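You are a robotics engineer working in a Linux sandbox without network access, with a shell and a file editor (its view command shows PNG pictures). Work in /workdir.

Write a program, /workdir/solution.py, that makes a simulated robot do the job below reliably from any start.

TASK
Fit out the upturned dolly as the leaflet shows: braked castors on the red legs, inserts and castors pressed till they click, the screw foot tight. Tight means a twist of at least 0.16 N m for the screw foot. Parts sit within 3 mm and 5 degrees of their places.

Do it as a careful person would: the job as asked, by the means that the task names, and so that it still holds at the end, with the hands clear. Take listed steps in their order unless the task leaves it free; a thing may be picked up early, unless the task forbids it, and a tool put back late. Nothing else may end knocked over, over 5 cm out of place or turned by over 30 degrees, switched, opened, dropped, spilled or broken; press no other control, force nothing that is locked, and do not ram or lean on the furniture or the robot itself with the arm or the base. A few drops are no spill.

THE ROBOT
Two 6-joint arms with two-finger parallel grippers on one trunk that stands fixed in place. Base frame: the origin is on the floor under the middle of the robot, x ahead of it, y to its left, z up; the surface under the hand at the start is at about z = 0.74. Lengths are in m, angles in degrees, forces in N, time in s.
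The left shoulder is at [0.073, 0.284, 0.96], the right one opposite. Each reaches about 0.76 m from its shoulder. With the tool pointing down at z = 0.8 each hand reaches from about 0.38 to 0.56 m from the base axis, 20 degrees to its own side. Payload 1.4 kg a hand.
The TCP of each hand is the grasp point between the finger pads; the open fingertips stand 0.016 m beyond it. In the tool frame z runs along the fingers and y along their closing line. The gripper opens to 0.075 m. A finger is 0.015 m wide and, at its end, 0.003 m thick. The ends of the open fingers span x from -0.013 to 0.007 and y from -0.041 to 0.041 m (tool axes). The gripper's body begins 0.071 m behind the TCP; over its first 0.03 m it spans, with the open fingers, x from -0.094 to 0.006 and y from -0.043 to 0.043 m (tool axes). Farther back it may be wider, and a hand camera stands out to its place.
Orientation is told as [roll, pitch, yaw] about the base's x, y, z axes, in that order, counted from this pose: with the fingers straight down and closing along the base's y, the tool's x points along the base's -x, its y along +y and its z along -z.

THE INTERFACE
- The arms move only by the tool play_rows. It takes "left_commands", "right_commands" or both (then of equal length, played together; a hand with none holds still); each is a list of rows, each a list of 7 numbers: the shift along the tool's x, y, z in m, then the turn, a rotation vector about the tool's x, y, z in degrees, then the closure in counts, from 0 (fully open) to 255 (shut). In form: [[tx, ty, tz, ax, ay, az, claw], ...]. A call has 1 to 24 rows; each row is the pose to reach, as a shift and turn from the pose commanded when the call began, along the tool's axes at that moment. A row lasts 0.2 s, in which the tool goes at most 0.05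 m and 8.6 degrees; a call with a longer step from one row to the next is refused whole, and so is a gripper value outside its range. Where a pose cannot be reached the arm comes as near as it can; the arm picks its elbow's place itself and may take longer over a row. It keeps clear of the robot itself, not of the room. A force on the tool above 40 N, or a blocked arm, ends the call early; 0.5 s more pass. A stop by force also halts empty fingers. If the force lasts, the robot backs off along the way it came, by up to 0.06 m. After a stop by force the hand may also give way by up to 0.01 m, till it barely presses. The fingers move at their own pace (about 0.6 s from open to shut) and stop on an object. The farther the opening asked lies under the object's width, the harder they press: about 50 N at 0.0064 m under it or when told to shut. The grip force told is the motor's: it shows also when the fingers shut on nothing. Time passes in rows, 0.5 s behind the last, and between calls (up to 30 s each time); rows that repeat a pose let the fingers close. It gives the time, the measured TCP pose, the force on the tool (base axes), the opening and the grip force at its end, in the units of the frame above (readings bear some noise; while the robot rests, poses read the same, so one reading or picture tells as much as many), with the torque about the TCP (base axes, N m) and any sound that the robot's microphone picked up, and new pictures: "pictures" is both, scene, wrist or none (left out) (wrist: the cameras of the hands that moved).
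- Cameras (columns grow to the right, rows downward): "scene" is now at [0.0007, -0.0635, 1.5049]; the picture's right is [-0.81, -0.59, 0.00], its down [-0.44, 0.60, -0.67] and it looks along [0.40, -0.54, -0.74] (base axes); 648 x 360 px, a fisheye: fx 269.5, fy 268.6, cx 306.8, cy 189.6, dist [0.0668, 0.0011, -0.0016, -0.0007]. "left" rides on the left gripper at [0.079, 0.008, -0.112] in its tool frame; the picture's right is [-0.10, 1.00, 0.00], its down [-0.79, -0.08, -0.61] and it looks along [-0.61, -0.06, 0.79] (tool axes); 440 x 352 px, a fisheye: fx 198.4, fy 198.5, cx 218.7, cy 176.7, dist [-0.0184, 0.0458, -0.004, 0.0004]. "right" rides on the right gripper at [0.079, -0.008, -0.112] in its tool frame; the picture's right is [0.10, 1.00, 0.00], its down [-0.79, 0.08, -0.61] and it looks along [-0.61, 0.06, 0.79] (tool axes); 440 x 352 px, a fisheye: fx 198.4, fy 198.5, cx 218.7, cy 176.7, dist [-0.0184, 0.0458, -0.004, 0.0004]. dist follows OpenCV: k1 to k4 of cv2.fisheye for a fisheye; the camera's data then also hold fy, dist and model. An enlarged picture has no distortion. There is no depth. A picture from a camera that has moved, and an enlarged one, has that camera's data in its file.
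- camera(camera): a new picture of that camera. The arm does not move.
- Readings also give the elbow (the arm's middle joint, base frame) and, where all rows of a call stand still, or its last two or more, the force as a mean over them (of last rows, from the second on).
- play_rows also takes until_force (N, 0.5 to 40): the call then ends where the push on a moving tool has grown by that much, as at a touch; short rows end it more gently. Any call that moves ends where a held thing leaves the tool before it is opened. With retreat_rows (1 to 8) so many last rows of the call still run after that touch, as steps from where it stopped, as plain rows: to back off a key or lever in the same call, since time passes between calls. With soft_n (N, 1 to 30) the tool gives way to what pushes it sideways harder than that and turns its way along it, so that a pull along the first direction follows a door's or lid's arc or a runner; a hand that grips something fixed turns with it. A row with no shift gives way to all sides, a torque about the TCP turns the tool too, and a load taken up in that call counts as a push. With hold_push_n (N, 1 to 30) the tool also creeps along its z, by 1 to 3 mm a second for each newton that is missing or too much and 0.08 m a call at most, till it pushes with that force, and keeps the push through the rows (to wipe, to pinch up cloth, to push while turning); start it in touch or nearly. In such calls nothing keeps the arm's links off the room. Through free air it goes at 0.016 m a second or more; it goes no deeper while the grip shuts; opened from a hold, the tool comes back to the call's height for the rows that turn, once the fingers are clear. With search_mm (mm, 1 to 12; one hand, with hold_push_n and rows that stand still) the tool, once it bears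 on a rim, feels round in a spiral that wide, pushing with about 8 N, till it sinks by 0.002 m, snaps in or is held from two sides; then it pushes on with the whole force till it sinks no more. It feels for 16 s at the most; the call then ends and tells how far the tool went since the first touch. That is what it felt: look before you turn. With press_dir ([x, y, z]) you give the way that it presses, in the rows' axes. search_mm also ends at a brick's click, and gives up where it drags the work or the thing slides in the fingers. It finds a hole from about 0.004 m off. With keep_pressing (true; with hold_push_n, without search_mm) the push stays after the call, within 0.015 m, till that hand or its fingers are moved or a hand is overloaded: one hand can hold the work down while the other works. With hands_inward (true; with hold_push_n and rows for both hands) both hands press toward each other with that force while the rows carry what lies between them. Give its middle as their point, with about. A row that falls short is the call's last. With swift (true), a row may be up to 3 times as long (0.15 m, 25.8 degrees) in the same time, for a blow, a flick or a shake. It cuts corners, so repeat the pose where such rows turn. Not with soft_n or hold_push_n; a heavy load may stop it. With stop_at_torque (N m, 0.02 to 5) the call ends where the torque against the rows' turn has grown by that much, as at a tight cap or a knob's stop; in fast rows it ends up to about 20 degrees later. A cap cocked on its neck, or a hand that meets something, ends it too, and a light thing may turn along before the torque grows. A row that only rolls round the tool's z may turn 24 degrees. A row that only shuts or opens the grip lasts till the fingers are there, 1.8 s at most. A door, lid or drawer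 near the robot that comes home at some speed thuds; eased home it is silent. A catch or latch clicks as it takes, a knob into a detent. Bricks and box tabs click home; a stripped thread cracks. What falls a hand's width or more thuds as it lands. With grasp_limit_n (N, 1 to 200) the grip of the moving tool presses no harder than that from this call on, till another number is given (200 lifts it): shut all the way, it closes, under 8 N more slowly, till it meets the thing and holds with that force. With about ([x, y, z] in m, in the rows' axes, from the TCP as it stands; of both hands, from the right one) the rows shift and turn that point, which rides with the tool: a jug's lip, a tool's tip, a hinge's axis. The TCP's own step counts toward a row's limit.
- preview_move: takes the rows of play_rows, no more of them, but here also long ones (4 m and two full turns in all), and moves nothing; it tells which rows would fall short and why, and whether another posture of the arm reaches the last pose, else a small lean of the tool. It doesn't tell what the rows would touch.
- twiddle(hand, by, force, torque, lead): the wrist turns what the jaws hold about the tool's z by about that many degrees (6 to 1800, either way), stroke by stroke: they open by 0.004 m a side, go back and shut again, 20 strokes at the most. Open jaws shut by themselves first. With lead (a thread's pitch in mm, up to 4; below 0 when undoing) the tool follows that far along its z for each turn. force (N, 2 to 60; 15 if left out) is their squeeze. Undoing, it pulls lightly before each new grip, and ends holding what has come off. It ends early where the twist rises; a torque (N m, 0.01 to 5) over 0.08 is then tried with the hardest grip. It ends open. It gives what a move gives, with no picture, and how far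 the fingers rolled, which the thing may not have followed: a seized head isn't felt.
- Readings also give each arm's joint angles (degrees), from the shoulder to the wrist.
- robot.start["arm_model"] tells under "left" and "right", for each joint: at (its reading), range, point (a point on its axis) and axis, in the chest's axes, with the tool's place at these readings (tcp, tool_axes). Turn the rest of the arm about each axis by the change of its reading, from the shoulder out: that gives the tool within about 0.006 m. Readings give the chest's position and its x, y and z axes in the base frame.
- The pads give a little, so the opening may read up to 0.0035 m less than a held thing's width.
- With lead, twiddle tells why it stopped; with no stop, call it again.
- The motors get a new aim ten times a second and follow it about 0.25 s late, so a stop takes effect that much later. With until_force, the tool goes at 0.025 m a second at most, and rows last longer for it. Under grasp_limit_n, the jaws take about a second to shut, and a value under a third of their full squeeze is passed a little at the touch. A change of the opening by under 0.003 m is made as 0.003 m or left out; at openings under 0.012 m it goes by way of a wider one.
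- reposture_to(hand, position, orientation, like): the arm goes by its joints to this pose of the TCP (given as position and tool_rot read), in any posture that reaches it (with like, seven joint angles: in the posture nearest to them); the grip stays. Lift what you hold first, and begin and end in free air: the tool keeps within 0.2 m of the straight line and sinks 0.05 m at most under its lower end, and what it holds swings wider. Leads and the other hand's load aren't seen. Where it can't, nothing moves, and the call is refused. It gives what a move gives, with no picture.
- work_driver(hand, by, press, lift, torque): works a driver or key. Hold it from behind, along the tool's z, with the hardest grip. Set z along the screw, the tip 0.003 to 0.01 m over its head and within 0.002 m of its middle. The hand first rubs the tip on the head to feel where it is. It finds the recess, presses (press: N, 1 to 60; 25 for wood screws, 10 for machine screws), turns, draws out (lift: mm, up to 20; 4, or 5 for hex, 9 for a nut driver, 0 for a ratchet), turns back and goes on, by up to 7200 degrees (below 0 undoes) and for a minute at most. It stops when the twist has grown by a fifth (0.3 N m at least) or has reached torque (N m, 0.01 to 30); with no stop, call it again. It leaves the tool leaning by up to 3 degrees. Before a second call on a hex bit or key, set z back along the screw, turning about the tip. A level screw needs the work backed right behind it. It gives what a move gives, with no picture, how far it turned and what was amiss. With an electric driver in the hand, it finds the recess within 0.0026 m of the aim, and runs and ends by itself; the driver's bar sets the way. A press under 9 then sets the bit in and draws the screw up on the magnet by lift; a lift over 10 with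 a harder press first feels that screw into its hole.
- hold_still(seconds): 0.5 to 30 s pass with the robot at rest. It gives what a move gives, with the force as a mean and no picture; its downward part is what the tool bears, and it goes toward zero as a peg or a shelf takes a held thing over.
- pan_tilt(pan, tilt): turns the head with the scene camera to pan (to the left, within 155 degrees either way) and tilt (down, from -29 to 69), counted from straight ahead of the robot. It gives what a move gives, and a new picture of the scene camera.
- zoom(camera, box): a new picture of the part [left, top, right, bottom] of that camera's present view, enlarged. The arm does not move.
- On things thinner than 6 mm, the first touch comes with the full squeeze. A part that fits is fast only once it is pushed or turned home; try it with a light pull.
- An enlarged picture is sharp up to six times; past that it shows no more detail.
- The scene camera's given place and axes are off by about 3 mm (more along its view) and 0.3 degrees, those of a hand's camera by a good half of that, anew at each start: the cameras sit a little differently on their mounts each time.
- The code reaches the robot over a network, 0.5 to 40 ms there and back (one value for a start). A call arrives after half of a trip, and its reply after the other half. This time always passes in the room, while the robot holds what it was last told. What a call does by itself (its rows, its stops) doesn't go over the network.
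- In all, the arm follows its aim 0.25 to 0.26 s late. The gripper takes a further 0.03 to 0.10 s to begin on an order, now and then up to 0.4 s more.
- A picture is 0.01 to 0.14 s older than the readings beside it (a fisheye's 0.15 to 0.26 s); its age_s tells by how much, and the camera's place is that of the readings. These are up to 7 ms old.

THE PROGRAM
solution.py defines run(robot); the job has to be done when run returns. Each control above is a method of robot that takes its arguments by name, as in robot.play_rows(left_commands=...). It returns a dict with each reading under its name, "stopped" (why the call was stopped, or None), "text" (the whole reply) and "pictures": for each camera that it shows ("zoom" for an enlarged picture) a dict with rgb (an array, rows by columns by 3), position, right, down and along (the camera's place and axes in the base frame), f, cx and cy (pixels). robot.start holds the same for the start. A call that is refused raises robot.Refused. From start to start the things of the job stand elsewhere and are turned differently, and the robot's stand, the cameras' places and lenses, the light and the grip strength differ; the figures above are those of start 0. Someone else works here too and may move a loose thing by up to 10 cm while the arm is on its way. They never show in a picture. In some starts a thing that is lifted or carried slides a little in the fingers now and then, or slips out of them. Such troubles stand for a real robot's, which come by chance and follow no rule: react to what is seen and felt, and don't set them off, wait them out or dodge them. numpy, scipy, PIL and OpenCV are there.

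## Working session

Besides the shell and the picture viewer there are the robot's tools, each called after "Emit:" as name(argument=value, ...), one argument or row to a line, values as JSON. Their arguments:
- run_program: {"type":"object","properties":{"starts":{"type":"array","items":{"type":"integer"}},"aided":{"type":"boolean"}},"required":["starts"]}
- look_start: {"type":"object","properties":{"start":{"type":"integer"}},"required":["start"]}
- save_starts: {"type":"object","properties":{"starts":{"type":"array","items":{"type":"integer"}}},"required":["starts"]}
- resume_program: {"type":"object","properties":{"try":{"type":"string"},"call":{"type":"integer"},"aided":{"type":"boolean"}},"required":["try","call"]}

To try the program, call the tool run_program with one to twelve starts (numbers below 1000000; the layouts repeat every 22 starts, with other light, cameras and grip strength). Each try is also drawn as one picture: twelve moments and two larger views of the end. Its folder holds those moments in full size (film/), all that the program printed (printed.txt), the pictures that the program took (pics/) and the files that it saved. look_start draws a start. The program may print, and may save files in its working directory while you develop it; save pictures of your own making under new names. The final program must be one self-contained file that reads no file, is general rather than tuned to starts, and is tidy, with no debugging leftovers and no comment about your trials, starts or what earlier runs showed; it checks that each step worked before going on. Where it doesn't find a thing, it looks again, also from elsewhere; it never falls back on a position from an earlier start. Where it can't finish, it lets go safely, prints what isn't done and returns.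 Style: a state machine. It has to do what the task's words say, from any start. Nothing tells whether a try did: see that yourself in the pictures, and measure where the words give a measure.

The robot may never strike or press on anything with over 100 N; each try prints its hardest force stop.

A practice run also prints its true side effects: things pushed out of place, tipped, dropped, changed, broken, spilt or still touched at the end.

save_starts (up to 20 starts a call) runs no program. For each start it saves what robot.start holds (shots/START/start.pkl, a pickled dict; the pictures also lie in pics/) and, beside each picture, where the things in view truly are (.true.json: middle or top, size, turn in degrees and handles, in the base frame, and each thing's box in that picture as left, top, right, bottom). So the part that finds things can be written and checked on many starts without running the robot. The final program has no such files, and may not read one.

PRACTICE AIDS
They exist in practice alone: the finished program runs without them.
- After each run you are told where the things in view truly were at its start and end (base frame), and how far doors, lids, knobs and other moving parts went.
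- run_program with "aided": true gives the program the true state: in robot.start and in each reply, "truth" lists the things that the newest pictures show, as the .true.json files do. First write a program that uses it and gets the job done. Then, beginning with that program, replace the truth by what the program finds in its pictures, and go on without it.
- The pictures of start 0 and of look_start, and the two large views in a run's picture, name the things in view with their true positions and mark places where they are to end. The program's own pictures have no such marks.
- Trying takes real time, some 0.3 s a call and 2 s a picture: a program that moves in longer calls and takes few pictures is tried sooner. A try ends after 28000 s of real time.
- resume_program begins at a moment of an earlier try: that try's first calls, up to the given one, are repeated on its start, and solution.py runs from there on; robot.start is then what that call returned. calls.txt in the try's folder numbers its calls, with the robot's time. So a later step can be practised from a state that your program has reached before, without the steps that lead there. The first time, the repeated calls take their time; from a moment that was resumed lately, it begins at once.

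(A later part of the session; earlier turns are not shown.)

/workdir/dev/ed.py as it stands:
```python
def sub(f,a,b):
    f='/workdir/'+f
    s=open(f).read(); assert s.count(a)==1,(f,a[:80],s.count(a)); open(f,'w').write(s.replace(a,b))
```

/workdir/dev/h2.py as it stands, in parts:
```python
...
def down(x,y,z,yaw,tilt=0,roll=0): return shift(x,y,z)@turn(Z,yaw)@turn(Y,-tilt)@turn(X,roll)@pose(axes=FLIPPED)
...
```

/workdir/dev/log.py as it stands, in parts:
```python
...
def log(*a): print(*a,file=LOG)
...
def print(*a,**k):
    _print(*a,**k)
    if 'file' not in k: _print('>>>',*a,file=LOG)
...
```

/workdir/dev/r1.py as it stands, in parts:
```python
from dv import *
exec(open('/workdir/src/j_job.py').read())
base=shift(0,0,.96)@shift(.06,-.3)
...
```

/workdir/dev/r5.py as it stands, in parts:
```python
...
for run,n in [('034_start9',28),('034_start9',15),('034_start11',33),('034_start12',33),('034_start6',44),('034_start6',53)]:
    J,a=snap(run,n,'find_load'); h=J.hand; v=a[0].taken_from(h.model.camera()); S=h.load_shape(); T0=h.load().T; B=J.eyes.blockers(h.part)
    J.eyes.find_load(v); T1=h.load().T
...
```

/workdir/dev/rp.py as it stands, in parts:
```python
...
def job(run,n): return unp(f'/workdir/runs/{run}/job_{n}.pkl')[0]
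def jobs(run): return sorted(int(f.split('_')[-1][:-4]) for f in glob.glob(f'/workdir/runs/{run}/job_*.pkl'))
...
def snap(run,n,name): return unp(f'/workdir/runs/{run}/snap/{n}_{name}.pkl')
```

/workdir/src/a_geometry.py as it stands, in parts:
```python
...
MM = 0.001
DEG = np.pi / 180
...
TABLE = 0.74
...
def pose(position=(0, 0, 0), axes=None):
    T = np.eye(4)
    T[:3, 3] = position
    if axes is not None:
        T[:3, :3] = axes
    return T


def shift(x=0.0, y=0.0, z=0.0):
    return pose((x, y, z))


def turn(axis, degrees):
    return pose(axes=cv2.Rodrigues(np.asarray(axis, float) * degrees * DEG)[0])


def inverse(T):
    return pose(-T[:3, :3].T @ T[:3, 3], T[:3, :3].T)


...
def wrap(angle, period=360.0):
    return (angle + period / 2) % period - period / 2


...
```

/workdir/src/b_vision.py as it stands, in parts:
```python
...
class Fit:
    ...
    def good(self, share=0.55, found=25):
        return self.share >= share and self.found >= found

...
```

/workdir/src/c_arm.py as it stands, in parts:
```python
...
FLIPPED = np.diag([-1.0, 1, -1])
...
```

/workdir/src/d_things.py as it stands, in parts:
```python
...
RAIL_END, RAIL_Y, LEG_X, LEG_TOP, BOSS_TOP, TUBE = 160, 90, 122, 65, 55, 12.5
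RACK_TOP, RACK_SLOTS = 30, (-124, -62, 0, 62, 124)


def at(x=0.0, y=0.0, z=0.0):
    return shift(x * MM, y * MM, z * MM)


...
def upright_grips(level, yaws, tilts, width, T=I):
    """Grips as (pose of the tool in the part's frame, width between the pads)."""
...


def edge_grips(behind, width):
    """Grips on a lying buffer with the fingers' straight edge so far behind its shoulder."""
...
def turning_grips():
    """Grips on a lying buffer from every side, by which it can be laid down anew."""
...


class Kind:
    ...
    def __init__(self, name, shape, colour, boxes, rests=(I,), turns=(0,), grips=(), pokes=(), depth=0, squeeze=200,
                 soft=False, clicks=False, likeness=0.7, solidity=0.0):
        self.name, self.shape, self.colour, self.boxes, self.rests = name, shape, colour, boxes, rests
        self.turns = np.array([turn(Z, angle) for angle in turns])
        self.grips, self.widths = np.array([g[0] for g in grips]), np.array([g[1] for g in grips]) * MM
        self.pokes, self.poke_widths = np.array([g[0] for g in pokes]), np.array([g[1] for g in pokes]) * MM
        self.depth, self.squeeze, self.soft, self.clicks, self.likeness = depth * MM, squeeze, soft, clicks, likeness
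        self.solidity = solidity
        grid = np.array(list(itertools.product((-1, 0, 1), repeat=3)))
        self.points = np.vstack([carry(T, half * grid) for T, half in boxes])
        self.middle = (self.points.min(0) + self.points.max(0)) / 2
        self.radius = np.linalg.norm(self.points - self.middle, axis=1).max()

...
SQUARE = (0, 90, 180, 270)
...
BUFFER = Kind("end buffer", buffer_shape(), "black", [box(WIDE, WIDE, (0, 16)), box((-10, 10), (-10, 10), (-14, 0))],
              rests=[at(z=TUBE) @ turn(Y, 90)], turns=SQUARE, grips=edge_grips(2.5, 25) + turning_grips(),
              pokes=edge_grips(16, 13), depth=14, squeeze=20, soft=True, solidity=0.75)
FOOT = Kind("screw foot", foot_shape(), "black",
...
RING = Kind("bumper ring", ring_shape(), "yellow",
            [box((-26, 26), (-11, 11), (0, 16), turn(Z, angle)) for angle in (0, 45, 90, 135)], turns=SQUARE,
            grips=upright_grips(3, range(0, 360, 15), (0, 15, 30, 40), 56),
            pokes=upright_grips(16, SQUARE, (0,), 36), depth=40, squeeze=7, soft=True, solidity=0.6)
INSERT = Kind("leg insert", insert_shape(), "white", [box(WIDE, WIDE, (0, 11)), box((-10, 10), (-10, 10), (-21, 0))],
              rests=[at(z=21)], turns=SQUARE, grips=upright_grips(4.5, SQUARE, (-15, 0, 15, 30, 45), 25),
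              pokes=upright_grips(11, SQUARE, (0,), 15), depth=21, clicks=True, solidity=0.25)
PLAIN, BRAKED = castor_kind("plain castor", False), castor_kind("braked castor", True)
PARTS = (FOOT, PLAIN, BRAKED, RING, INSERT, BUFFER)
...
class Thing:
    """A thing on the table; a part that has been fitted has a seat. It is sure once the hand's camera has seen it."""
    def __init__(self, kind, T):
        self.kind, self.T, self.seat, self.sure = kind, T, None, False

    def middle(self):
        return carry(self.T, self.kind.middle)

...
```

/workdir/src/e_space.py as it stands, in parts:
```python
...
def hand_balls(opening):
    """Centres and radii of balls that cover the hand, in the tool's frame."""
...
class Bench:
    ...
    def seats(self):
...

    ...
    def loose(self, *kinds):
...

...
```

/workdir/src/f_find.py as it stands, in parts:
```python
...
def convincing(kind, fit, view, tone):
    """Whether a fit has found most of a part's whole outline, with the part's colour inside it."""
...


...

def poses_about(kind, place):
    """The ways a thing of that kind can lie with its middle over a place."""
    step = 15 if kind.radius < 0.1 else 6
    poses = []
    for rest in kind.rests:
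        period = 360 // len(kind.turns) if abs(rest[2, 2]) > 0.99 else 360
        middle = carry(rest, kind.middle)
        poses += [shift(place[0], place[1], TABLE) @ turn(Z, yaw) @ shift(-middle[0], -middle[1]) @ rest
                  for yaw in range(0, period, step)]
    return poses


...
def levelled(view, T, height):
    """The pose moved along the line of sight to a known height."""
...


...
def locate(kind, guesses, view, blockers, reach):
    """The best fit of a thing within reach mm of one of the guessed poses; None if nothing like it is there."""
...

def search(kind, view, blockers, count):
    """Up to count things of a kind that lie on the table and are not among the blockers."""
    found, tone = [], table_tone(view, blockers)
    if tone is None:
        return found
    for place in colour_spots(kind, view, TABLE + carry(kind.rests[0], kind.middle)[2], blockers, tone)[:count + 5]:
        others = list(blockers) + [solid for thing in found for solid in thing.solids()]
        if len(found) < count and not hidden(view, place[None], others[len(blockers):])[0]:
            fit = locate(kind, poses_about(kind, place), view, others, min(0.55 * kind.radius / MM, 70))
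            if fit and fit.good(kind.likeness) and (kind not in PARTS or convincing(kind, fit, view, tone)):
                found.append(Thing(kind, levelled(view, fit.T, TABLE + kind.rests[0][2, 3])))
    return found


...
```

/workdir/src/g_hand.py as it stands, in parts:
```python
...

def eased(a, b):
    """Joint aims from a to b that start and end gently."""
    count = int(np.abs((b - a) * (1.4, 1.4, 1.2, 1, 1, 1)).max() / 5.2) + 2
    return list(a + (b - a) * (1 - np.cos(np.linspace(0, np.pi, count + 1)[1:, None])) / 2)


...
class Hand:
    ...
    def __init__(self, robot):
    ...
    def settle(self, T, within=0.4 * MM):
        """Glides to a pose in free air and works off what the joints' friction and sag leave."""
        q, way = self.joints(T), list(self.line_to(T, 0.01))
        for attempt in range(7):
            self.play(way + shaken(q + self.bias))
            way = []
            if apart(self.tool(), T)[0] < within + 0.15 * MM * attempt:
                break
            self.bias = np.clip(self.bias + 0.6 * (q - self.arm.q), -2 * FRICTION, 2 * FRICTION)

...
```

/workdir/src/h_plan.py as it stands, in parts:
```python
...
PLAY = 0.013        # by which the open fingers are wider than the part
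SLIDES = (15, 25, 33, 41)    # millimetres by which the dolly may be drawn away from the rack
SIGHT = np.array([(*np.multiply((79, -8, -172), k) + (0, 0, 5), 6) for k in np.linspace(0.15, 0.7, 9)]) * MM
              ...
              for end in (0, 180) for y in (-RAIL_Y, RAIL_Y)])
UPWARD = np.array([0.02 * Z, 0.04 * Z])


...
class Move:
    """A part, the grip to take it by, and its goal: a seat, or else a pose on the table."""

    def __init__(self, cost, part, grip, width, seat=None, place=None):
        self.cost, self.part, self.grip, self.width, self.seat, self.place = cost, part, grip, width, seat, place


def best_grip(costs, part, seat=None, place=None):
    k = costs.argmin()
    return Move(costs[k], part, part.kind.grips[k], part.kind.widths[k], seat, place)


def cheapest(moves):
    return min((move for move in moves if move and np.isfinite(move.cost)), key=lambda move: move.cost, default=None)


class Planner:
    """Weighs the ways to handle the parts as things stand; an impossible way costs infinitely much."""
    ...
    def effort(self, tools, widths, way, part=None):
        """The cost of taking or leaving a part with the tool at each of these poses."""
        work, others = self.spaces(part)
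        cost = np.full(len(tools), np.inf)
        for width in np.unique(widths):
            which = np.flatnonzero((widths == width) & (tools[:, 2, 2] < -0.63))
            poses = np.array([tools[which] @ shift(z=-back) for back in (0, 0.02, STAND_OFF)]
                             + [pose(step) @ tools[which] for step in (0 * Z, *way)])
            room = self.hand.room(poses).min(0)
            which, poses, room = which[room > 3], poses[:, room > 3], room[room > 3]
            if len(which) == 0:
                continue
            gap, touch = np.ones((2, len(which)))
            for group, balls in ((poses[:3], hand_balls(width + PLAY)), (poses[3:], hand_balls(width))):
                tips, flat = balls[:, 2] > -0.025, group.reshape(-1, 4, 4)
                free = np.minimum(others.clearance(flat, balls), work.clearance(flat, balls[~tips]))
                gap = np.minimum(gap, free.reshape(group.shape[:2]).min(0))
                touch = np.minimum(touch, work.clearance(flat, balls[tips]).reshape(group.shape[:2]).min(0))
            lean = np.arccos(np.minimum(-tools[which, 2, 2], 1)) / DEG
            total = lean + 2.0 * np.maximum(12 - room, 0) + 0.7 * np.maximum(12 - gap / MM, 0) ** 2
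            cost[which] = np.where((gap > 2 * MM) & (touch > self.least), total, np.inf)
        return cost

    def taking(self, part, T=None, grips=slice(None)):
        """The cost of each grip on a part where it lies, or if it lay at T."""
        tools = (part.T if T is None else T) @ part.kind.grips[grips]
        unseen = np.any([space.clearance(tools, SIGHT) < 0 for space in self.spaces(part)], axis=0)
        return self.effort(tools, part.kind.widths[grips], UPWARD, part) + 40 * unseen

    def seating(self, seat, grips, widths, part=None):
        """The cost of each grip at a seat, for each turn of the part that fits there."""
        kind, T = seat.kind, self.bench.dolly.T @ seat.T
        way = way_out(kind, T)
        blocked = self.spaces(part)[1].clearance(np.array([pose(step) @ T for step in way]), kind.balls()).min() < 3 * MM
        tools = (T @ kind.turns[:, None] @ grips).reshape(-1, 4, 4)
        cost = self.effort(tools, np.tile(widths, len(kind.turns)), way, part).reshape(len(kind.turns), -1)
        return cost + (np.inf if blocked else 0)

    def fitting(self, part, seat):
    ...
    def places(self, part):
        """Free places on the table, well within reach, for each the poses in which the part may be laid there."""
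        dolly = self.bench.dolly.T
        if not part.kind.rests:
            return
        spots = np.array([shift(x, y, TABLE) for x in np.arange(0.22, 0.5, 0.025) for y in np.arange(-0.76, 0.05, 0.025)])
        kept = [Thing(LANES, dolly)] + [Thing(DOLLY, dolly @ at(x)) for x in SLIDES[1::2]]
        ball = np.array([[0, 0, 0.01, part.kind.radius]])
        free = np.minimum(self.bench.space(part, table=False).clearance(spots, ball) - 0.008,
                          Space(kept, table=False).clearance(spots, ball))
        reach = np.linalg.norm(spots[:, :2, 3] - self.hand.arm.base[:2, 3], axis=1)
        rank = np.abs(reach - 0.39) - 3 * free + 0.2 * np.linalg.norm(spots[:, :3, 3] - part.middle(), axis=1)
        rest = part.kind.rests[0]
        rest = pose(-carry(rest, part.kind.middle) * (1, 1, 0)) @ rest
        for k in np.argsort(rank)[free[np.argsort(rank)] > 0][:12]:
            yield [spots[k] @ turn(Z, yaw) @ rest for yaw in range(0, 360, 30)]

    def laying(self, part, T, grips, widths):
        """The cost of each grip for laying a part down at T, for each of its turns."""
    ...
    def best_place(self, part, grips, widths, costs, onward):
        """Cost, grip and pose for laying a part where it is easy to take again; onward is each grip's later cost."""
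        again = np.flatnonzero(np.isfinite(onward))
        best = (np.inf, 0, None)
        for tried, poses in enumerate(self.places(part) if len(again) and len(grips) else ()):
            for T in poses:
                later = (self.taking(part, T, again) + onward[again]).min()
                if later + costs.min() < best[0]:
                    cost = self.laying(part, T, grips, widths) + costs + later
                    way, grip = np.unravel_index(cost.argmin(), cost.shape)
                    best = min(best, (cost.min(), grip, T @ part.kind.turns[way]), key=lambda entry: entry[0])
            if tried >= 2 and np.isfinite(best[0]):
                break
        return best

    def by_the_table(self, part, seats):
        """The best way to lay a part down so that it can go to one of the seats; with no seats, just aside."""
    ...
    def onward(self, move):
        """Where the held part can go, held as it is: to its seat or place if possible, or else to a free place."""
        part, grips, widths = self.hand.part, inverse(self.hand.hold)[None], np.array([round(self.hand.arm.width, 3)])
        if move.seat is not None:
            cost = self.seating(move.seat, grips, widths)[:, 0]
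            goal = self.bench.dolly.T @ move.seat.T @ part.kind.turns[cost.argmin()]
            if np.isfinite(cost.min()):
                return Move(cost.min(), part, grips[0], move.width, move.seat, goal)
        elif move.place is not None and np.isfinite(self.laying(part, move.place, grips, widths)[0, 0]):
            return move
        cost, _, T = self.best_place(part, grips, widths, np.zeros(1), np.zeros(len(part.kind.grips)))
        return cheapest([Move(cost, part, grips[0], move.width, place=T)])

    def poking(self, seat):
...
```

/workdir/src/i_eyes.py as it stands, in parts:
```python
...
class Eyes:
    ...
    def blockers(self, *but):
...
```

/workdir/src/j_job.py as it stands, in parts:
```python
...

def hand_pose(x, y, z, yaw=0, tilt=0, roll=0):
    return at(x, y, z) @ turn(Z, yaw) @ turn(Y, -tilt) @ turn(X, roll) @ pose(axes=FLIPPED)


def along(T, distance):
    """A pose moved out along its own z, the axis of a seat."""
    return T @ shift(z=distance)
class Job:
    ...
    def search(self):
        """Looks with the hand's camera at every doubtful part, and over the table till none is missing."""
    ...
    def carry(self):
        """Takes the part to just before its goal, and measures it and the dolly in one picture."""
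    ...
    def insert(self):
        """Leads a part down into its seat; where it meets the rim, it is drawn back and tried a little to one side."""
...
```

View /tmp/a.png

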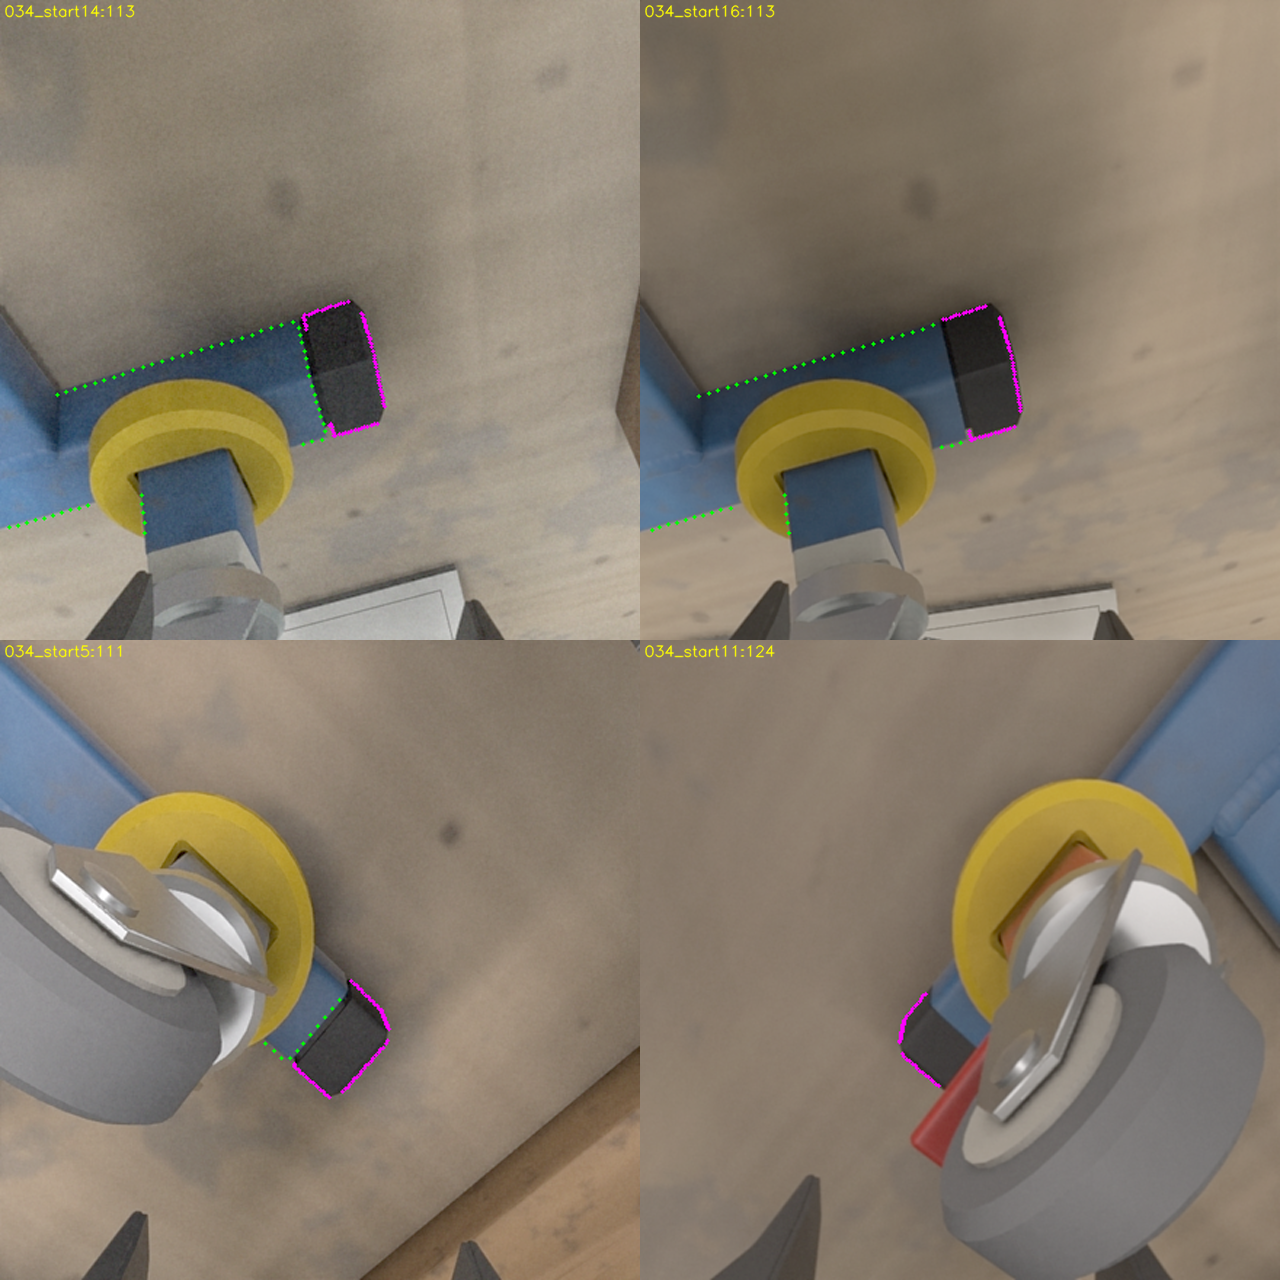

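```bash
cd /workdir/dev; cat > s2.py <<'E'
import glob,re,sys,collections
import numpy as np
D=collections.defaultdict(list)
for f in sorted(sum((glob.glob(f'/workdir/runs/{p}*/log.txt') for p in sys.argv[1:]),[])):
    kind=None; feeds=[]
    for l in open(f):
        m=re.match(r'LOOK.*call=\d+ ([a-z ]+)\[.*lean (\d+)',l)
        if m: kind,lean=m[1],int(m[2])
        if l.startswith('INSERT'): feeds=[]; D[kind].append((lean,feeds))
        m=re.match(r'   feed to (-?\d+) gap (-?[\d.]+)',l)
        if m and kind!='end buffer': feeds.append((int(m[1]),float(m[2])))
for k,v in D.items():
    print(k); print('  '+' | '.join('%s%s'%('L%d:'%l if l else '',' '.join('%.1f'%(g-t) if t<=31 and (t<25 or k=='bumper ring') else 'back' for t,g in f)) for l,f in v))
E
python s2.py 033 034
cat > r6.py <<'E'
from rp import *
run='034_start6'
for n in jobs(run)[-8:]:
    J=job(run,n); seats=next(([s for s in st if not s.done] for st in J.bench.steps if not all(s.done for s in st)),None)
    print(n,[(s.kind.name,s.where) for s in seats])
    if seats[0].kind is RING and len(seats)==1 and J.bench.loose(RING):
        P=Planner(J.hand,J.bench); part=J.bench.loose(RING)[0]; print(part.middle())
        lean=np.arccos(-RING.grips[:,2,2].clip(-1,1))/DEG
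        tk=P.taking(part); ft=P.fitting(part,seats[0])
        for L in (0,15,30,40): w=np.abs(lean-L)<1; print(L,tk[w].min(),ft[w].min())
        print(P.by_the_table(part,seats).cost)
E
python r6.py
```

```text
screw foot
  L1:0.9 2.2 | L1:2.8 1.1 | -0.3 1.8 | L1:-0.1 1.3 | L1:0.7 1.1 | -1.2 2.4 | L1:6.6 back | L1:-0.7 2.2 | 1.6 2.5 | L1:1.7 2.3 | L1:1.2 1.8 | L1:0.4 1.9 | L1:4.6 1.5 | L1:0.1 1.6 | L1:0.2 2.4
bumper ring
  0.7 1.7 | 0.8 1.4 | 0.2 1.8 | L30:-0.2 1.7 | -0.2 1.0 | 5.2 6.2 | -0.7 0.2 | L30:6.4 back | L30:1.7 3.1 | 0.8 0.5 | 4.2 7.6 | 4.6 -0.3 | L30:5.9 30.6 | 1.9 0.1 | -0.7 1.8 | L30:0.0 1.4 | 7.7 back | 5.6 29.2 | L6:0.3 1.4 | 0.7 0.5 | 3.1 2.8 | 3.2 2.0 | L30:5.6 3.4 | 0.0 0.9 | 3.8 1.6 | L30:0.1 1.4 | L40:6.2 back | L40:1.4 4.1 | 1.6 0.8 | 0.0 1.5 | 5.7 5.5 | L30:6.2 back | L30:0.3 3.3 | 3.8 0.1 | 0.9 1.7 | -0.3 0.8 | L30:5.4 3.5 | 5.6 3.1 | 1.0 3.7 | 4.6 2.3 | L30:5.8 1.1 | -0.3 2.0 | 6.9 back | 0.8 2.0 | 0.0 2.1 | L30:6.1 back | L30:5.1 3.9 | 0.1 1.4 | 4.9 33.6 | 0.1 1.4 | L30:6.7 back | L30:5.5 4.2 | 1.4 0.7 | 3.3 3.4 | L40:-0.6 1.9 | L40:5.9 28.2 | 0.0 1.2 | 4.2 7.0 | 5.4 1.7 | L30:2.0 1.9 | 0.4 0.1 | 0.6 0.5 | 5.6 1.2 | -1.2 0.7
leg insert
  1.3 -0.6 | 4.4 -0.1 | 0.0 0.8 | 5.0 -0.0 | 2.0 2.3 | 1.5 1.9 | 5.5 2.7 | 1.1 -0.2 | 4.2 1.2 | 0.5 0.6 | L15:5.8 2.3 | 1.3 1.6 | 7.2 back | 4.0 0.8 | 0.4 0.8 | -0.4 0.3 | 5.4 15.8 | 0.4 1.7 | 0.7 0.1 | L2:1.3 1.5 | L15:1.8 3.4 | 0.0 0.8 | 2.6 2.3 | 0.3 1.4 | L15:2.4 1.5 | 0.2 0.8 | 1.0 0.2 | 2.5 1.4 | L15:0.1 3.0 | 1.0 -1.2 | 3.7 -0.8 | 1.7 0.6 | L30:3.7 1.7 | 0.3 0.3 | 3.3 -0.1 | 0.6 0.9 | 4.5 1.8 | 1.3 0.5 | 4.9 0.4 | -0.5 0.3 | L15:5.6 2.5 | 0.5 0.9 | 0.0 1.0 | 0.5 1.0 | L30:1.4 4.3 | -0.5 1.0 | 6.6 back | 5.8 0.1 | 5.0 15.8 | L45:8.6 back | 1.4 0.4 | -0.8 -1.4 | 1.1 1.1 | L15:3.3 2.6
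plain castor
  1.4 1.2 | L1:-0.9 -0.1 | -0.6 0.0 | 0.0 0.8 | L1:0.3 0.2 | L1:1.1 0.6 | -0.1 -0.2 | L1:0.8 1.6 | 0.1 0.9 | 0.5 1.0 | 1.0 1.3 | 0.8 1.8 | 0.3 -0.0 | -0.1 0.2 | 0.7 0.6 | -0.8 0.5 | L1:-1.1 -0.5 | L1:1.4 1.7 | -0.4 0.5 | 0.0 -0.4 | 1.4 1.5 | -0.2 1.7
braked castor
  L1:0.5 0.7 | L14:0.4 0.6 | 1.5 2.5 | L15:-0.4 1.7 | L1:-0.3 0.4 | L14:0.6 2.2 | L1:-0.1 0.5 | L14:1.3 1.4 | L1:1.4 1.0 | L14:-0.6 1.0 | L1:0.6 2.2 | L15:0.0 2.0 | L1:1.1 0.4 | L14:0.4 0.5 | L1:0.8 0.3 | L14:-1.5 0.5 | L1:0.5 1.2 | L14:1.9 0.6 | 0.6 1.0 | L14:0.4 1.8 | -0.6 1.0 | L14:0.3 1.8
212 [('end buffer', 'blue corner 1')]
230 [('end buffer', 'blue corner 1')]
278 [('screw foot', 'middle boss')]
394 [('bumper ring', 'blue corner 1'), ('bumper ring', 'blue corner 2'), ('bumper ring', 'red corner 1'), ('bumper ring', 'red corner 2')]
417 [('bumper ring', 'blue corner 2'), ('bumper ring', 'red corner 1'), ('bumper ring', 'red corner 2')]
441 [('bumper ring', 'red corner 1'), ('bumper ring', 'red corner 2')]
471 [('bumper ring', 'red corner 2')]
[0.2213 0.014  0.748 ]
0 inf 0.0
15 inf 14.999999999999995
30 inf 29.99999999999999
40 91.03606442840339 40.00000000000001
180.9220487814319
638 [('bumper ring', 'red corner 2')]
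```

```bash
cd /workdir/dev; cat > s3.py <<'E'
from rp import *
import re
for f in sorted(sum((glob.glob(f'/workdir/runs/{p}*/log.txt') for p in sys.argv[2:]),[])):
    kind=None; run=f.split('/')[-2]; L=open(f).read().split('\n')
    for i,l in enumerate(L):
        m=re.match(r'LOOK.*call=\d+ ([a-z ]+)\[.*lean (\d+)',l)
        if m: kind,lean=m[1],int(m[2])
        m=re.match(r'   load #(\d+) (\S+).*?(\[.*\]) w ([\d.]+)',l)
        if m: ld=m
        if l.startswith('INSERT') and kind==sys.argv[1]:
            st=re.search(r'\[(.*)\]',L[i+1]); fd=[re.match(r'   feed to (-?\d+) gap (-?[\d.]+)',x) for x in L[i+2:i+5]]; fd=[x for x in fd if x]
            J,a=snap(run,int(ld[1]),'find_load'); h=J.hand
            yaw=wrap(np.arctan2(h.hold[1,1],h.hold[1,0])/DEG,90)
            print(run[4:],'#'+ld[1],'L',lean,'yaw %3.0f'%yaw,ld[2],'w',ld[4],re.sub(r'\s+',' ',ld[3]),'settle',re.sub(r'\s+',' ',st[1]),'LAG %.1f'%(float(fd[0][2])-float(fd[0][1])))
E
python s3.py "bumper ring" 034
```

```text
start10 #63 L 0 yaw  30 207/0.91 w 53.2 [-0.92 0.16 0.08] [ 0.05 -0.14 -0.37] settle 0.4 0.22 0.19 LAG 1.9
start10 #67 L 0 yaw   0 207/0.79 w 54.0 [-0.02 0.34 2.01] [-0.22 -0.24 0.2 ] settle 0.28 0.01 0.06 LAG -0.7
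start10 #71 L 30 yaw  30 154/0.85 w 53.2 [-1.4 0.35 -0.84] [-0.46 0.13 -0.18] settle -0.07 -0.3 -0.07 LAG 0.0
start10 #76 L 0 yaw -15 193/0.82 w 53.2 [-1.23 0.11 0.09] [-0.04 -0.14 -0.35] settle  0.47 -0.46 -0.05 LAG 7.7
start10 #77 L 0 yaw -15 192/0.82 w 53.2 [-0.37 -0.11 0.39] [ 0.03 -0.46 -0.11] settle -0.24 0.42 -0.28 LAG 5.6
start10 #81 L 6 yaw  15 195/0.97 w 54.8 [-0.59 0.29 -0.9 ] [-0.77 -0.51 -1.18] settle -0.49 -0.57 -0.28 LAG 0.3
start11 #67 L 0 yaw   0 192/0.82 w 54.1 [-1.57 -0.11 0.83] [ 0.28 -0.46 -0.29] settle  0.17 -0.8 -0.08 LAG 0.7
start11 #72 L 0 yaw  -1 200/0.80 w 54.1 [-0.35 0.06 0.37] [-0.04 -0.39 -0.1 ] settle -0.1 -0.62 0.59 LAG 3.1
start11 #76 L 0 yaw -30 210/0.91 w 53.8 [-0.17 -0.08 0.79] [ 0.5 -0.1 -0.15] settle -0.3 -0.04 0.64 LAG 3.2
start11 #80 L 30 yaw  30 150/0.82 w 53.1 [-1.25 0.01 -0.52] [-0.2 -0.07 0.18] settle  0.24 0.54 -0.21 LAG 5.6
start12 #65 L 0 yaw  15 212/0.89 w 53.8 [-0.06 0.06 0.1 ] [ 0.02 -0.04 -0.01] settle  0.19 -0.65 0.18 LAG 0.0
start12 #70 L 0 yaw  -0 215/0.82 w 53.8 [0.01 0.05 0.05] [ 0.06 -0.11 -0.19] settle 0.08 0.25 0.75 LAG 3.8
start12 #75 L 30 yaw -12 121/0.68 w 52.9 [-0.1 0.02 0.11] [ 0.33 -0.09 0.21] settle -0.18 0.38 -0.09 LAG 0.1
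start12 #79 L 40 yaw -30 134/0.77 w 52.9 [-0.11 0.11 0.09] [-0.05 -0.01 -0.08] settle -0.6 0.39 -0.69 LAG 6.2
start12 #80 L 40 yaw -30 138/0.79 w 52.9 [-0.28 -0. 0.36] [0.05 0.02 0.03] settle  0.09 -0.13 0.36 LAG 1.4
start13 #63 L 0 yaw -15 197/0.90 w 53.1 [-0.99 0.15 0.72] [-0.1 -0.41 -0.22] settle 0.16 0.25 0.33 LAG 1.6
start13 #67 L 0 yaw   0 217/0.85 w 53.8 [0.5 0.1 1.62] [ 0.26 -0.11 -0. ] settle  0.18 0.42 -0.52 LAG 0.0
start13 #71 L 0 yaw   0 231/0.92 w 54.1 [-0.94 0.16 1.32] [-0.04 -0.74 -0.3 ] settle -0.32 0.09 0.17 LAG 5.7
start13 #75 L 30 yaw -30 154/0.84 w 52.8 [-0.19 0.04 -0.71] [ 0.15 -0.24 0.09] settle -0.48 0.11 -0.06 LAG 6.2
start13 #76 L 30 yaw -30 150/0.82 w 52.8 [-0.09 -0.02 0.13] [0.07 0.25 0.01] settle  0.19 0.02 -0.36 LAG 0.3
start14 #65 L 0 yaw  30 204/0.88 w 53.9 [-0.34 0.19 0.65] [-0.14 -0.49 0.34] settle  0.63 -0.48 -0.43 LAG 3.8
start14 #70 L 0 yaw   1 216/0.84 w 53.9 [-0.33 0.02 0.42] [ 0.32 -0.41 -0.56] settle -0.6 -0.04 -0.42 LAG 0.9
start14 #74 L 0 yaw -15 204/0.94 w 53.9 [-1.21 0.04 0.24] [ 0.21 -0.46 0.21] settle -0.58 0.69 0.24 LAG -0.3
start14 #79 L 30 yaw -30 122/0.66 w 53.6 [0.84 0.13 1.36] [ 0.33 -0.11 0.1 ] settle -0.08 -0.42 -0.44 LAG 5.4
start15 #74 L 0 yaw -45 202/0.87 w 53.8 [0.23 0.09 1.87] [ 0.22 -0.58 -0.04] settle 0.49 0.51 0.44 LAG 5.6
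start15 #78 L 0 yaw -30 210/0.92 w 53.8 [-1.11 0.02 -0.43] [0.84 0.14 0.11] settle -0.53 0.1 0.08 LAG 1.0
start15 #82 L 0 yaw   0 220/0.93 w 54.0 [-0.65 0.15 1.19] [ 0.08 -0.86 -0.28] settle -0.24 0.37 -0.26 LAG 4.6
start15 #86 L 30 yaw -30 132/0.69 w 52.6 [0.82 0.11 0.74] [0.34 0.13 0.03] settle -1.51 0.64 0.  LAG 5.8
start16 #63 L 0 yaw   0 216/0.85 w 53.2 [1.04 0.23 0.92] [ 0.43 -0.8 -0.2 ] settle -0.14 0.28 -0.06 LAG -0.3
start16 #67 L 0 yaw  30 216/0.94 w 53.9 [-0.18 0.15 1.26] [-0.1 0.08 0.02] settle -0.65 0.15 -0.13 LAG 6.9
start16 #68 L 0 yaw  30 215/0.93 w 53.0 [0.09 0.07 0.35] [-0.45 -1.13 2.31] settle 0.38 0.01 0.51 LAG 0.8
start16 #73 L 0 yaw  -4 221/0.88 w 53.0 [-0.09 0.01 0.19] [-0.22 -0.16 -0.44] settle 0.02 0.11 0.06 LAG 0.0
start16 #78 L 30 yaw  -0 141/0.66 w 53.9 [-0.03 0.02 0.09] [-0.02 -0.13 0.03] settle 0.43 0.21 0.14 LAG 6.1
start16 #79 L 30 yaw  -0 148/0.70 w 53.9 [-0.13 0.04 0.15] [-0.02 -0.19 -0.24] settle -0.24 0.09 -0.61 LAG 5.1
start5 #62 L 0 yaw  -0 220/0.87 w 54.1 [ 0.12 -0.05 -0.15] [0.32 0.1 0.39] settle  0.29 -0.2 -0.28 LAG 0.1
start5 #66 L 0 yaw   0 204/0.82 w 53.4 [-0.84 0.2 1.72] [0.11 0.05 0.18] settle -0.35 0.53 0.26 LAG 4.9
start5 #71 L 0 yaw   0 215/0.86 w 54.1 [-0.8 0.3 1.52] [ 0.32 -0.89 0.11] settle -0.2 -0.41 -0.42 LAG 0.1
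start5 #75 L 30 yaw -15 127/0.68 w 53.1 [0.3 0.44 1.08] [-0.05 -0.49 -0.07] settle -0.09 0.65 0.04 LAG 6.7
start5 #76 L 30 yaw -15 122/0.65 w 53.1 [-0.12 -0.07 -0.08] [0.16 0.02 0.45] settle  0.43 0.18 -0.15 LAG 5.5
start6 #76 L 0 yaw  30 190/0.83 w 53.3 [-0.63 0.27 -0.97] [-0.49 0.07 -0.32] settle  0.16 -0.47 -0.31 LAG 1.4
start6 #81 L 0 yaw   1 201/0.77 w 54.0 [-0.19 0.03 0.22] [ 0.06 -0.34 0.21] settle -0.42 0.19 0.49 LAG 3.3
start6 #86 L 40 yaw -12 126/0.67 w 52.6 [ 0.14 -0.07 -0.1 ] [ 0.42 0.21 -0.18] settle  0.59 0.28 -0.35 LAG -0.6
start6 #91 L 40 yaw -31 149/0.81 w 52.6 [-0.02 -0.05 0.01] [ 0.03 -0.09 0.18] settle -0.38 0.37 -0.6  LAG 5.9
start7 #66 L 0 yaw  30 203/0.88 w 53.7 [-1.32 -0.14 0.73] [-0.1 -0.25 0.15] settle -0.08 0.32 -0.26 LAG 0.0
start7 #70 L 0 yaw   0 193/0.82 w 53.7 [-0.4 -0.05 1.52] [-0.03 0.13 -0.08] settle -0.18 -0.27 -0.31 LAG 4.2
start7 #75 L 0 yaw -15 211/0.88 w 52.5 [-0.39 -0.15 0.51] [-0.14 -0.13 0.17] settle -0.16 0.1 -0.4  LAG 5.4
start7 #79 L 30 yaw -15 130/0.70 w 53.7 [-1.04 -0.07 0.94] [ 0.07 -0.53 0.07] settle -0.76 0.09 -0.7  LAG 2.0
start8 #69 L 0 yaw -15 214/0.85 w 53.6 [0.61 0.16 0.96] [ 0.25 -0.11 -0.05] settle -0.33 -0.04 0.73 LAG 0.4
start8 #73 L 0 yaw  45 192/0.83 w 54.4 [-0.42 0.33 2.07] [-0.29 -0.6 -0.13] settle -0.29 -0.2 -0.63 LAG 0.6
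start8 #77 L 0 yaw   0 219/0.86 w 53.3 [-0.22 0.26 1.26] [-0.09 -0.67 -0.25] settle  0.04 0.24 -0.13 LAG 5.6
start8 #81 L 0 yaw -30 201/0.86 w 52.9 [ 0.27 0.29 -0.88] [ 0.07 -0.3 0.09] settle  0.05 0.08 -0.55 LAG -1.2
```

```bash
cd /workdir; cp -r src /tmp/src_034; mkdir -p dev/old; cp -r src dev/old/src_034; cd dev; cat > /tmp/e1.py <<'E'
import sys; sys.path.insert(0,'/workdir/dev')
from ed import sub
# --- things
sub('src/d_things.py','''              rests=[at(z=TUBE) @ turn(Y, 90)], turns=SQUARE, grips=edge_grips(2.5, 25) + turning_grips(),
              pokes=edge_grips(16, 13), depth=14, squeeze=20, soft=True, solidity=0.75)''',
'''              rests=[at(z=TUBE) @ turn(Y, 90), at(z=16) @ turn(Y, 180), at(z=14)], turns=SQUARE,
              grips=edge_grips(2.5, 25) + turning_grips(), pokes=edge_grips(16, 13), depth=14, squeeze=20, nudge=4.5,
              soft=True, solidity=0.75)''')
sub('src/d_things.py','''              rests=[at(z=21)], turns=SQUARE, grips=upright_grips(4.5, SQUARE, (-15, 0, 15, 30, 45), 25),
''','''              rests=[at(z=21), at(z=12.4) @ turn(Y, 83.5), at(z=11) @ turn(Y, 180)], turns=SQUARE,
              grips=upright_grips(4.5, SQUARE, (-15, 0, 15, 30, 45), 25)
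              + upright_grips(-9, SQUARE, (45,), 25, turn(X, 180)),
''')
sub('src/d_things.py','''depth=40, squeeze=7, soft=True, solidity=0.6)''','''depth=40, squeeze=7, nudge=7, soft=True, solidity=0.6)''')
sub('src/d_things.py','''                 soft=False, clicks=False, likeness=0.7, solidity=0.0):''','''                 nudge=10, soft=False, clicks=False, likeness=0.7, solidity=0.0):''')
sub('src/d_things.py','''        self.solidity = solidity
''','''        self.nudge, self.solidity = nudge, solidity
''')
sub('src/d_things.py','''        self.kind, self.T, self.seat, self.sure = kind, T, None, False
''','''        self.kind, self.T, self.seat, self.sure = kind, T, None, False
        self.way = UPWARD    # shifts by which it comes free when it is taken
''')
sub('src/d_things.py','''RACK_TOP, RACK_SLOTS = 30, (-124, -62, 0, 62, 124)
''','''RACK_TOP, RACK_SLOTS = 30, (-124, -62, 0, 62, 124)
UPWARD = np.array([0.02 * Z, 0.04 * Z])
''')
# --- finding
sub('src/f_find.py','''def poses_about(kind, place):
    """The ways a thing of that kind can lie with its middle over a place."""
    step = 15 if kind.radius < 0.1 else 6
    poses = []
    for rest in kind.rests:
        period = 360 // len(kind.turns) if abs(rest[2, 2]) > 0.99 else 360
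        middle = carry(rest, kind.middle)
        poses += [shift(place[0], place[1], TABLE) @ turn(Z, yaw) @ shift(-middle[0], -middle[1]) @ rest
                  for yaw in range(0, period, step)]
    return poses
''','''def poses_about(kind, rest, place):
    """The ways a thing of that kind can lie in one of its rests with its middle over a place."""
    period, middle = 360 // len(kind.turns) if abs(rest[2, 2]) > 0.99 else 360, carry(rest, kind.middle)
    return [shift(place[0], place[1], TABLE) @ turn(Z, yaw) @ shift(-middle[0], -middle[1]) @ rest
            for yaw in range(0, period, 15 if kind.radius < 0.1 else 6)]
''')
sub('src/f_find.py','''def search(kind, view, blockers, count):
    """Up to count things of a kind that lie on the table and are not among the blockers."""''','''def search(kind, view, blockers, count, toppled=False):
    """Up to count things of a kind that lie on the table, also toppled ones if asked, apart from the blockers."""''')
sub('src/f_find.py','''            fit = locate(kind, poses_about(kind, place), view, others, min(0.55 * kind.radius / MM, 70))
            if fit and fit.good(kind.likeness) and (kind not in PARTS or convincing(kind, fit, view, tone)):
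                found.append(Thing(kind, levelled(view, fit.T, TABLE + kind.rests[0][2, 3])))
''','''            fits = [(locate(kind, poses_about(kind, rest, place), view, others, min(0.55 * kind.radius / MM, 70)), rest)
                    for rest in kind.rests[:None if toppled else 1]]
            fits = [(fit, rest) for fit, rest in fits
                    if fit and fit.good(kind.likeness) and (kind not in PARTS or convincing(kind, fit, view, tone))]
            if fits:
                fit, rest = max(fits, key=lambda entry: entry[0].share)
                found.append(Thing(kind, levelled(view, fit.T, TABLE + rest[2, 3])))
''')
# --- hand
sub('src/g_hand.py','self.bias + 0.6 * (q - self.arm.q)','self.bias + 0.3 * (q - self.arm.q)')
# --- planning
sub('src/h_plan.py','''UPWARD = np.array([0.02 * Z, 0.04 * Z])
''','')
sub('src/h_plan.py','''    def __init__(self, cost, part, grip, width, seat=None, place=None):
        self.cost, self.part, self.grip, self.width, self.seat, self.place = cost, part, grip, width, seat, place
''','''    def __init__(self, cost, part, grip, width, seat=None, place=None):
        self.cost, self.part, self.grip, self.width, self.seat, self.place = cost, part, grip, width, seat, place


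def lean(poses):
    """Degrees by which tools are off pointing straight down."""
    return np.arccos(np.clip(-poses[..., 2, 2], -1, 1)) / DEG


def askew(kind, T):
    """Degrees by which a part at T is off the nearest way in which it can rest."""
    ups = np.array([(rest @ other)[2, :3] for rest in kind.rests for other in kind.turns])
    return np.arccos(np.clip((T[..., 2, :3] @ ups.T).max(-1), -1, 1)) / DEG
''')
sub('src/h_plan.py','''            which = np.flatnonzero((widths == width) & (tools[:, 2, 2] < -0.63))''','''            which = np.flatnonzero((widths == width) & (lean(tools) < 53))''')
sub('src/h_plan.py','''            lean = np.arccos(np.minimum(-tools[which, 2, 2], 1)) / DEG
            total = lean + 2.0''','''            total = lean(tools[which]) + 2.0''')
sub('src/h_plan.py','''        return self.effort(tools, part.kind.widths[grips], UPWARD, part) + 40 * unseen''','''        return self.effort(tools, part.kind.widths[grips], part.way if T is None else UPWARD, part) + 40 * unseen''')
sub('src/h_plan.py','''        cost = self.effort(tools, np.tile(widths, len(kind.turns)), way, part).reshape(len(kind.turns), -1)
        return cost + (np.inf if blocked else 0)
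''','''        cost = self.effort(tools, np.tile(widths, len(kind.turns)), way, part) + 2 * lean(tools) * (kind is not BUFFER)
        return cost.reshape(len(kind.turns), -1) + (np.inf if blocked else 0)
''')
sub('src/h_plan.py','''        """Free places on the table, well within reach, for each the poses in which the part may be laid there."""
        dolly = self.bench.dolly.T
        if not part.kind.rests:
            return
''','''        """Places on the table that are free for a part and well within reach, the best first."""
        dolly = self.bench.dolly.T
''')
sub('src/h_plan.py','''        rest = part.kind.rests[0]
        rest = pose(-carry(rest, part.kind.middle) * (1, 1, 0)) @ rest
        for k in np.argsort(rank)[free[np.argsort(rank)] > 0][:12]:
            yield [spots[k] @ turn(Z, yaw) @ rest for yaw in range(0, 360, 30)]
''','''        return spots[np.argsort(rank)[free[np.argsort(rank)] > 0][:12]]
''')
sub('src/h_plan.py','''        again = np.flatnonzero(np.isfinite(onward))
        best = (np.inf, 0, None)
        for tried, poses in enumerate(self.places(part) if len(again) and len(grips) else ()):
            for T in poses:
                later = (self.taking(part, T, again) + onward[again]).min()
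                if later + costs.min() < best[0]:
                    cost = self.laying(part, T, grips, widths) + costs + later
                    way, grip = np.unravel_index(cost.argmin(), cost.shape)
                    best = min(best, (cost.min(), grip, T @ part.kind.turns[way]), key=lambda entry: entry[0])
            if tried >= 2 and np.isfinite(best[0]):
                break
        return best
''','''        kind, again = part.kind, np.flatnonzero(np.isfinite(onward))
        best = (np.inf, 0, None)
        for rest in kind.rests[:2] if len(again) else ():
            if not np.any(lean(rest @ kind.turns[:, None] @ grips) < MOST_LEAN):
                continue
            for tried, spot in enumerate(self.places(part)):
                for T in (spot @ turn(Z, yaw) @ pose(-carry(rest, kind.middle) * (1, 1, 0)) @ rest for yaw in range(0, 360, 30)):
                    later = (self.taking(part, T, again) + onward[again]).min()
                    if later + costs.min() < best[0]:
                        cost = self.laying(part, T, grips, widths) + costs + later
                        way, grip = np.unravel_index(cost.argmin(), cost.shape)
                        best = min(best, (cost.min(), grip, T @ kind.turns[way]), key=lambda entry: entry[0])
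                if tried >= 2 and np.isfinite(best[0]):
                    break
            if np.isfinite(best[0]):
                break
        return best

    def any_place(self, move):
        """Where the held part can be set down if not level: as near to a rest as the hand can hold it, or else low."""
        hand, kind = self.hand, self.hand.part.kind
        tools = np.array([hand_pose(0, 0, 0, yaw, tilt, roll) for yaw in range(0, 360, 30)
                          for tilt in range(-20, 51, 10) for roll in (-20, 0, 20)])
        lowest = np.min([(balls[:, :3] @ tools[:, 2, :3].T - balls[:, 3:]).min(0)
                         for balls in (hand.balls(), hand_balls(move.width + PLAY))], 0)
        middles = tools[:, :3, :3] @ carry(hand.hold, kind.middle)
        tools[:, :3, 3] = -np.c_[middles[:, :2], lowest - 1.5 * MM]
        awkward = 3 * askew(kind, tools @ hand.hold) if kind.rests else 3 * (middles[:, 2] - lowest) / MM
        for spot in self.places(hand.part):
            cost = self.effort(spot @ tools, np.full(len(tools), move.width), UPWARD) + awkward
            if np.isfinite(cost.min()):
                return Move(cost.min(), hand.part, inverse(hand.hold), move.width, place=spot @ tools[cost.argmin()] @ hand.hold)
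        return None
''')
sub('src/h_plan.py','(lean(tools) < 53))','(lean(tools) < MOST_LEAN))')
sub('src/h_plan.py','''SLIDES = (15''','''MOST_LEAN = 53      # degrees that the tool may be off pointing down
SLIDES = (15''')
sub('src/h_plan.py','''        return cheapest([Move(cost, part, grips[0], move.width, place=T)])
''','''        return cheapest([Move(cost, part, grips[0], move.width, place=T)]) or self.any_place(move)
''')
sub('src/j_job.py','''def hand_pose(x, y, z, yaw=0, tilt=0, roll=0):
    return at(x, y, z) @ turn(Z, yaw) @ turn(Y, -tilt) @ turn(X, roll) @ pose(axes=FLIPPED)


''','')
sub('src/g_hand.py','''def eased(a, b):''','''def hand_pose(x, y, z, yaw=0, tilt=0, roll=0):
    """The pose of the tool at a place in mm, turned from pointing straight down."""
    return at(x, y, z) @ turn(Z, yaw) @ turn(Y, -tilt) @ turn(X, roll) @ pose(axes=FLIPPED)


def eased(a, b):''')
E
python /tmp/e1.py; grep -n "poses_about\|\.places(" *.py ../src/*.py | head -20
```

```text
h2.py:38:        f=locate(t.kind,poses_about(t.kind,t.middle()) or spun(t),v,bl,reach); print(' look',t.kind.name,f.share,(carry(f.T,t.kind.middle)-t.middle())*1e3); t.T=f.T
../src/f_find.py:61:def poses_about(kind, rest, place):
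../src/f_find.py:106:            fits = [(locate(kind, poses_about(kind, rest, place), view, others, min(0.55 * kind.radius / MM, 70)), rest)
../src/h_plan.py:129:            for tried, spot in enumerate(self.places(part)):
../src/h_plan.py:152:        for spot in self.places(hand.part):
```

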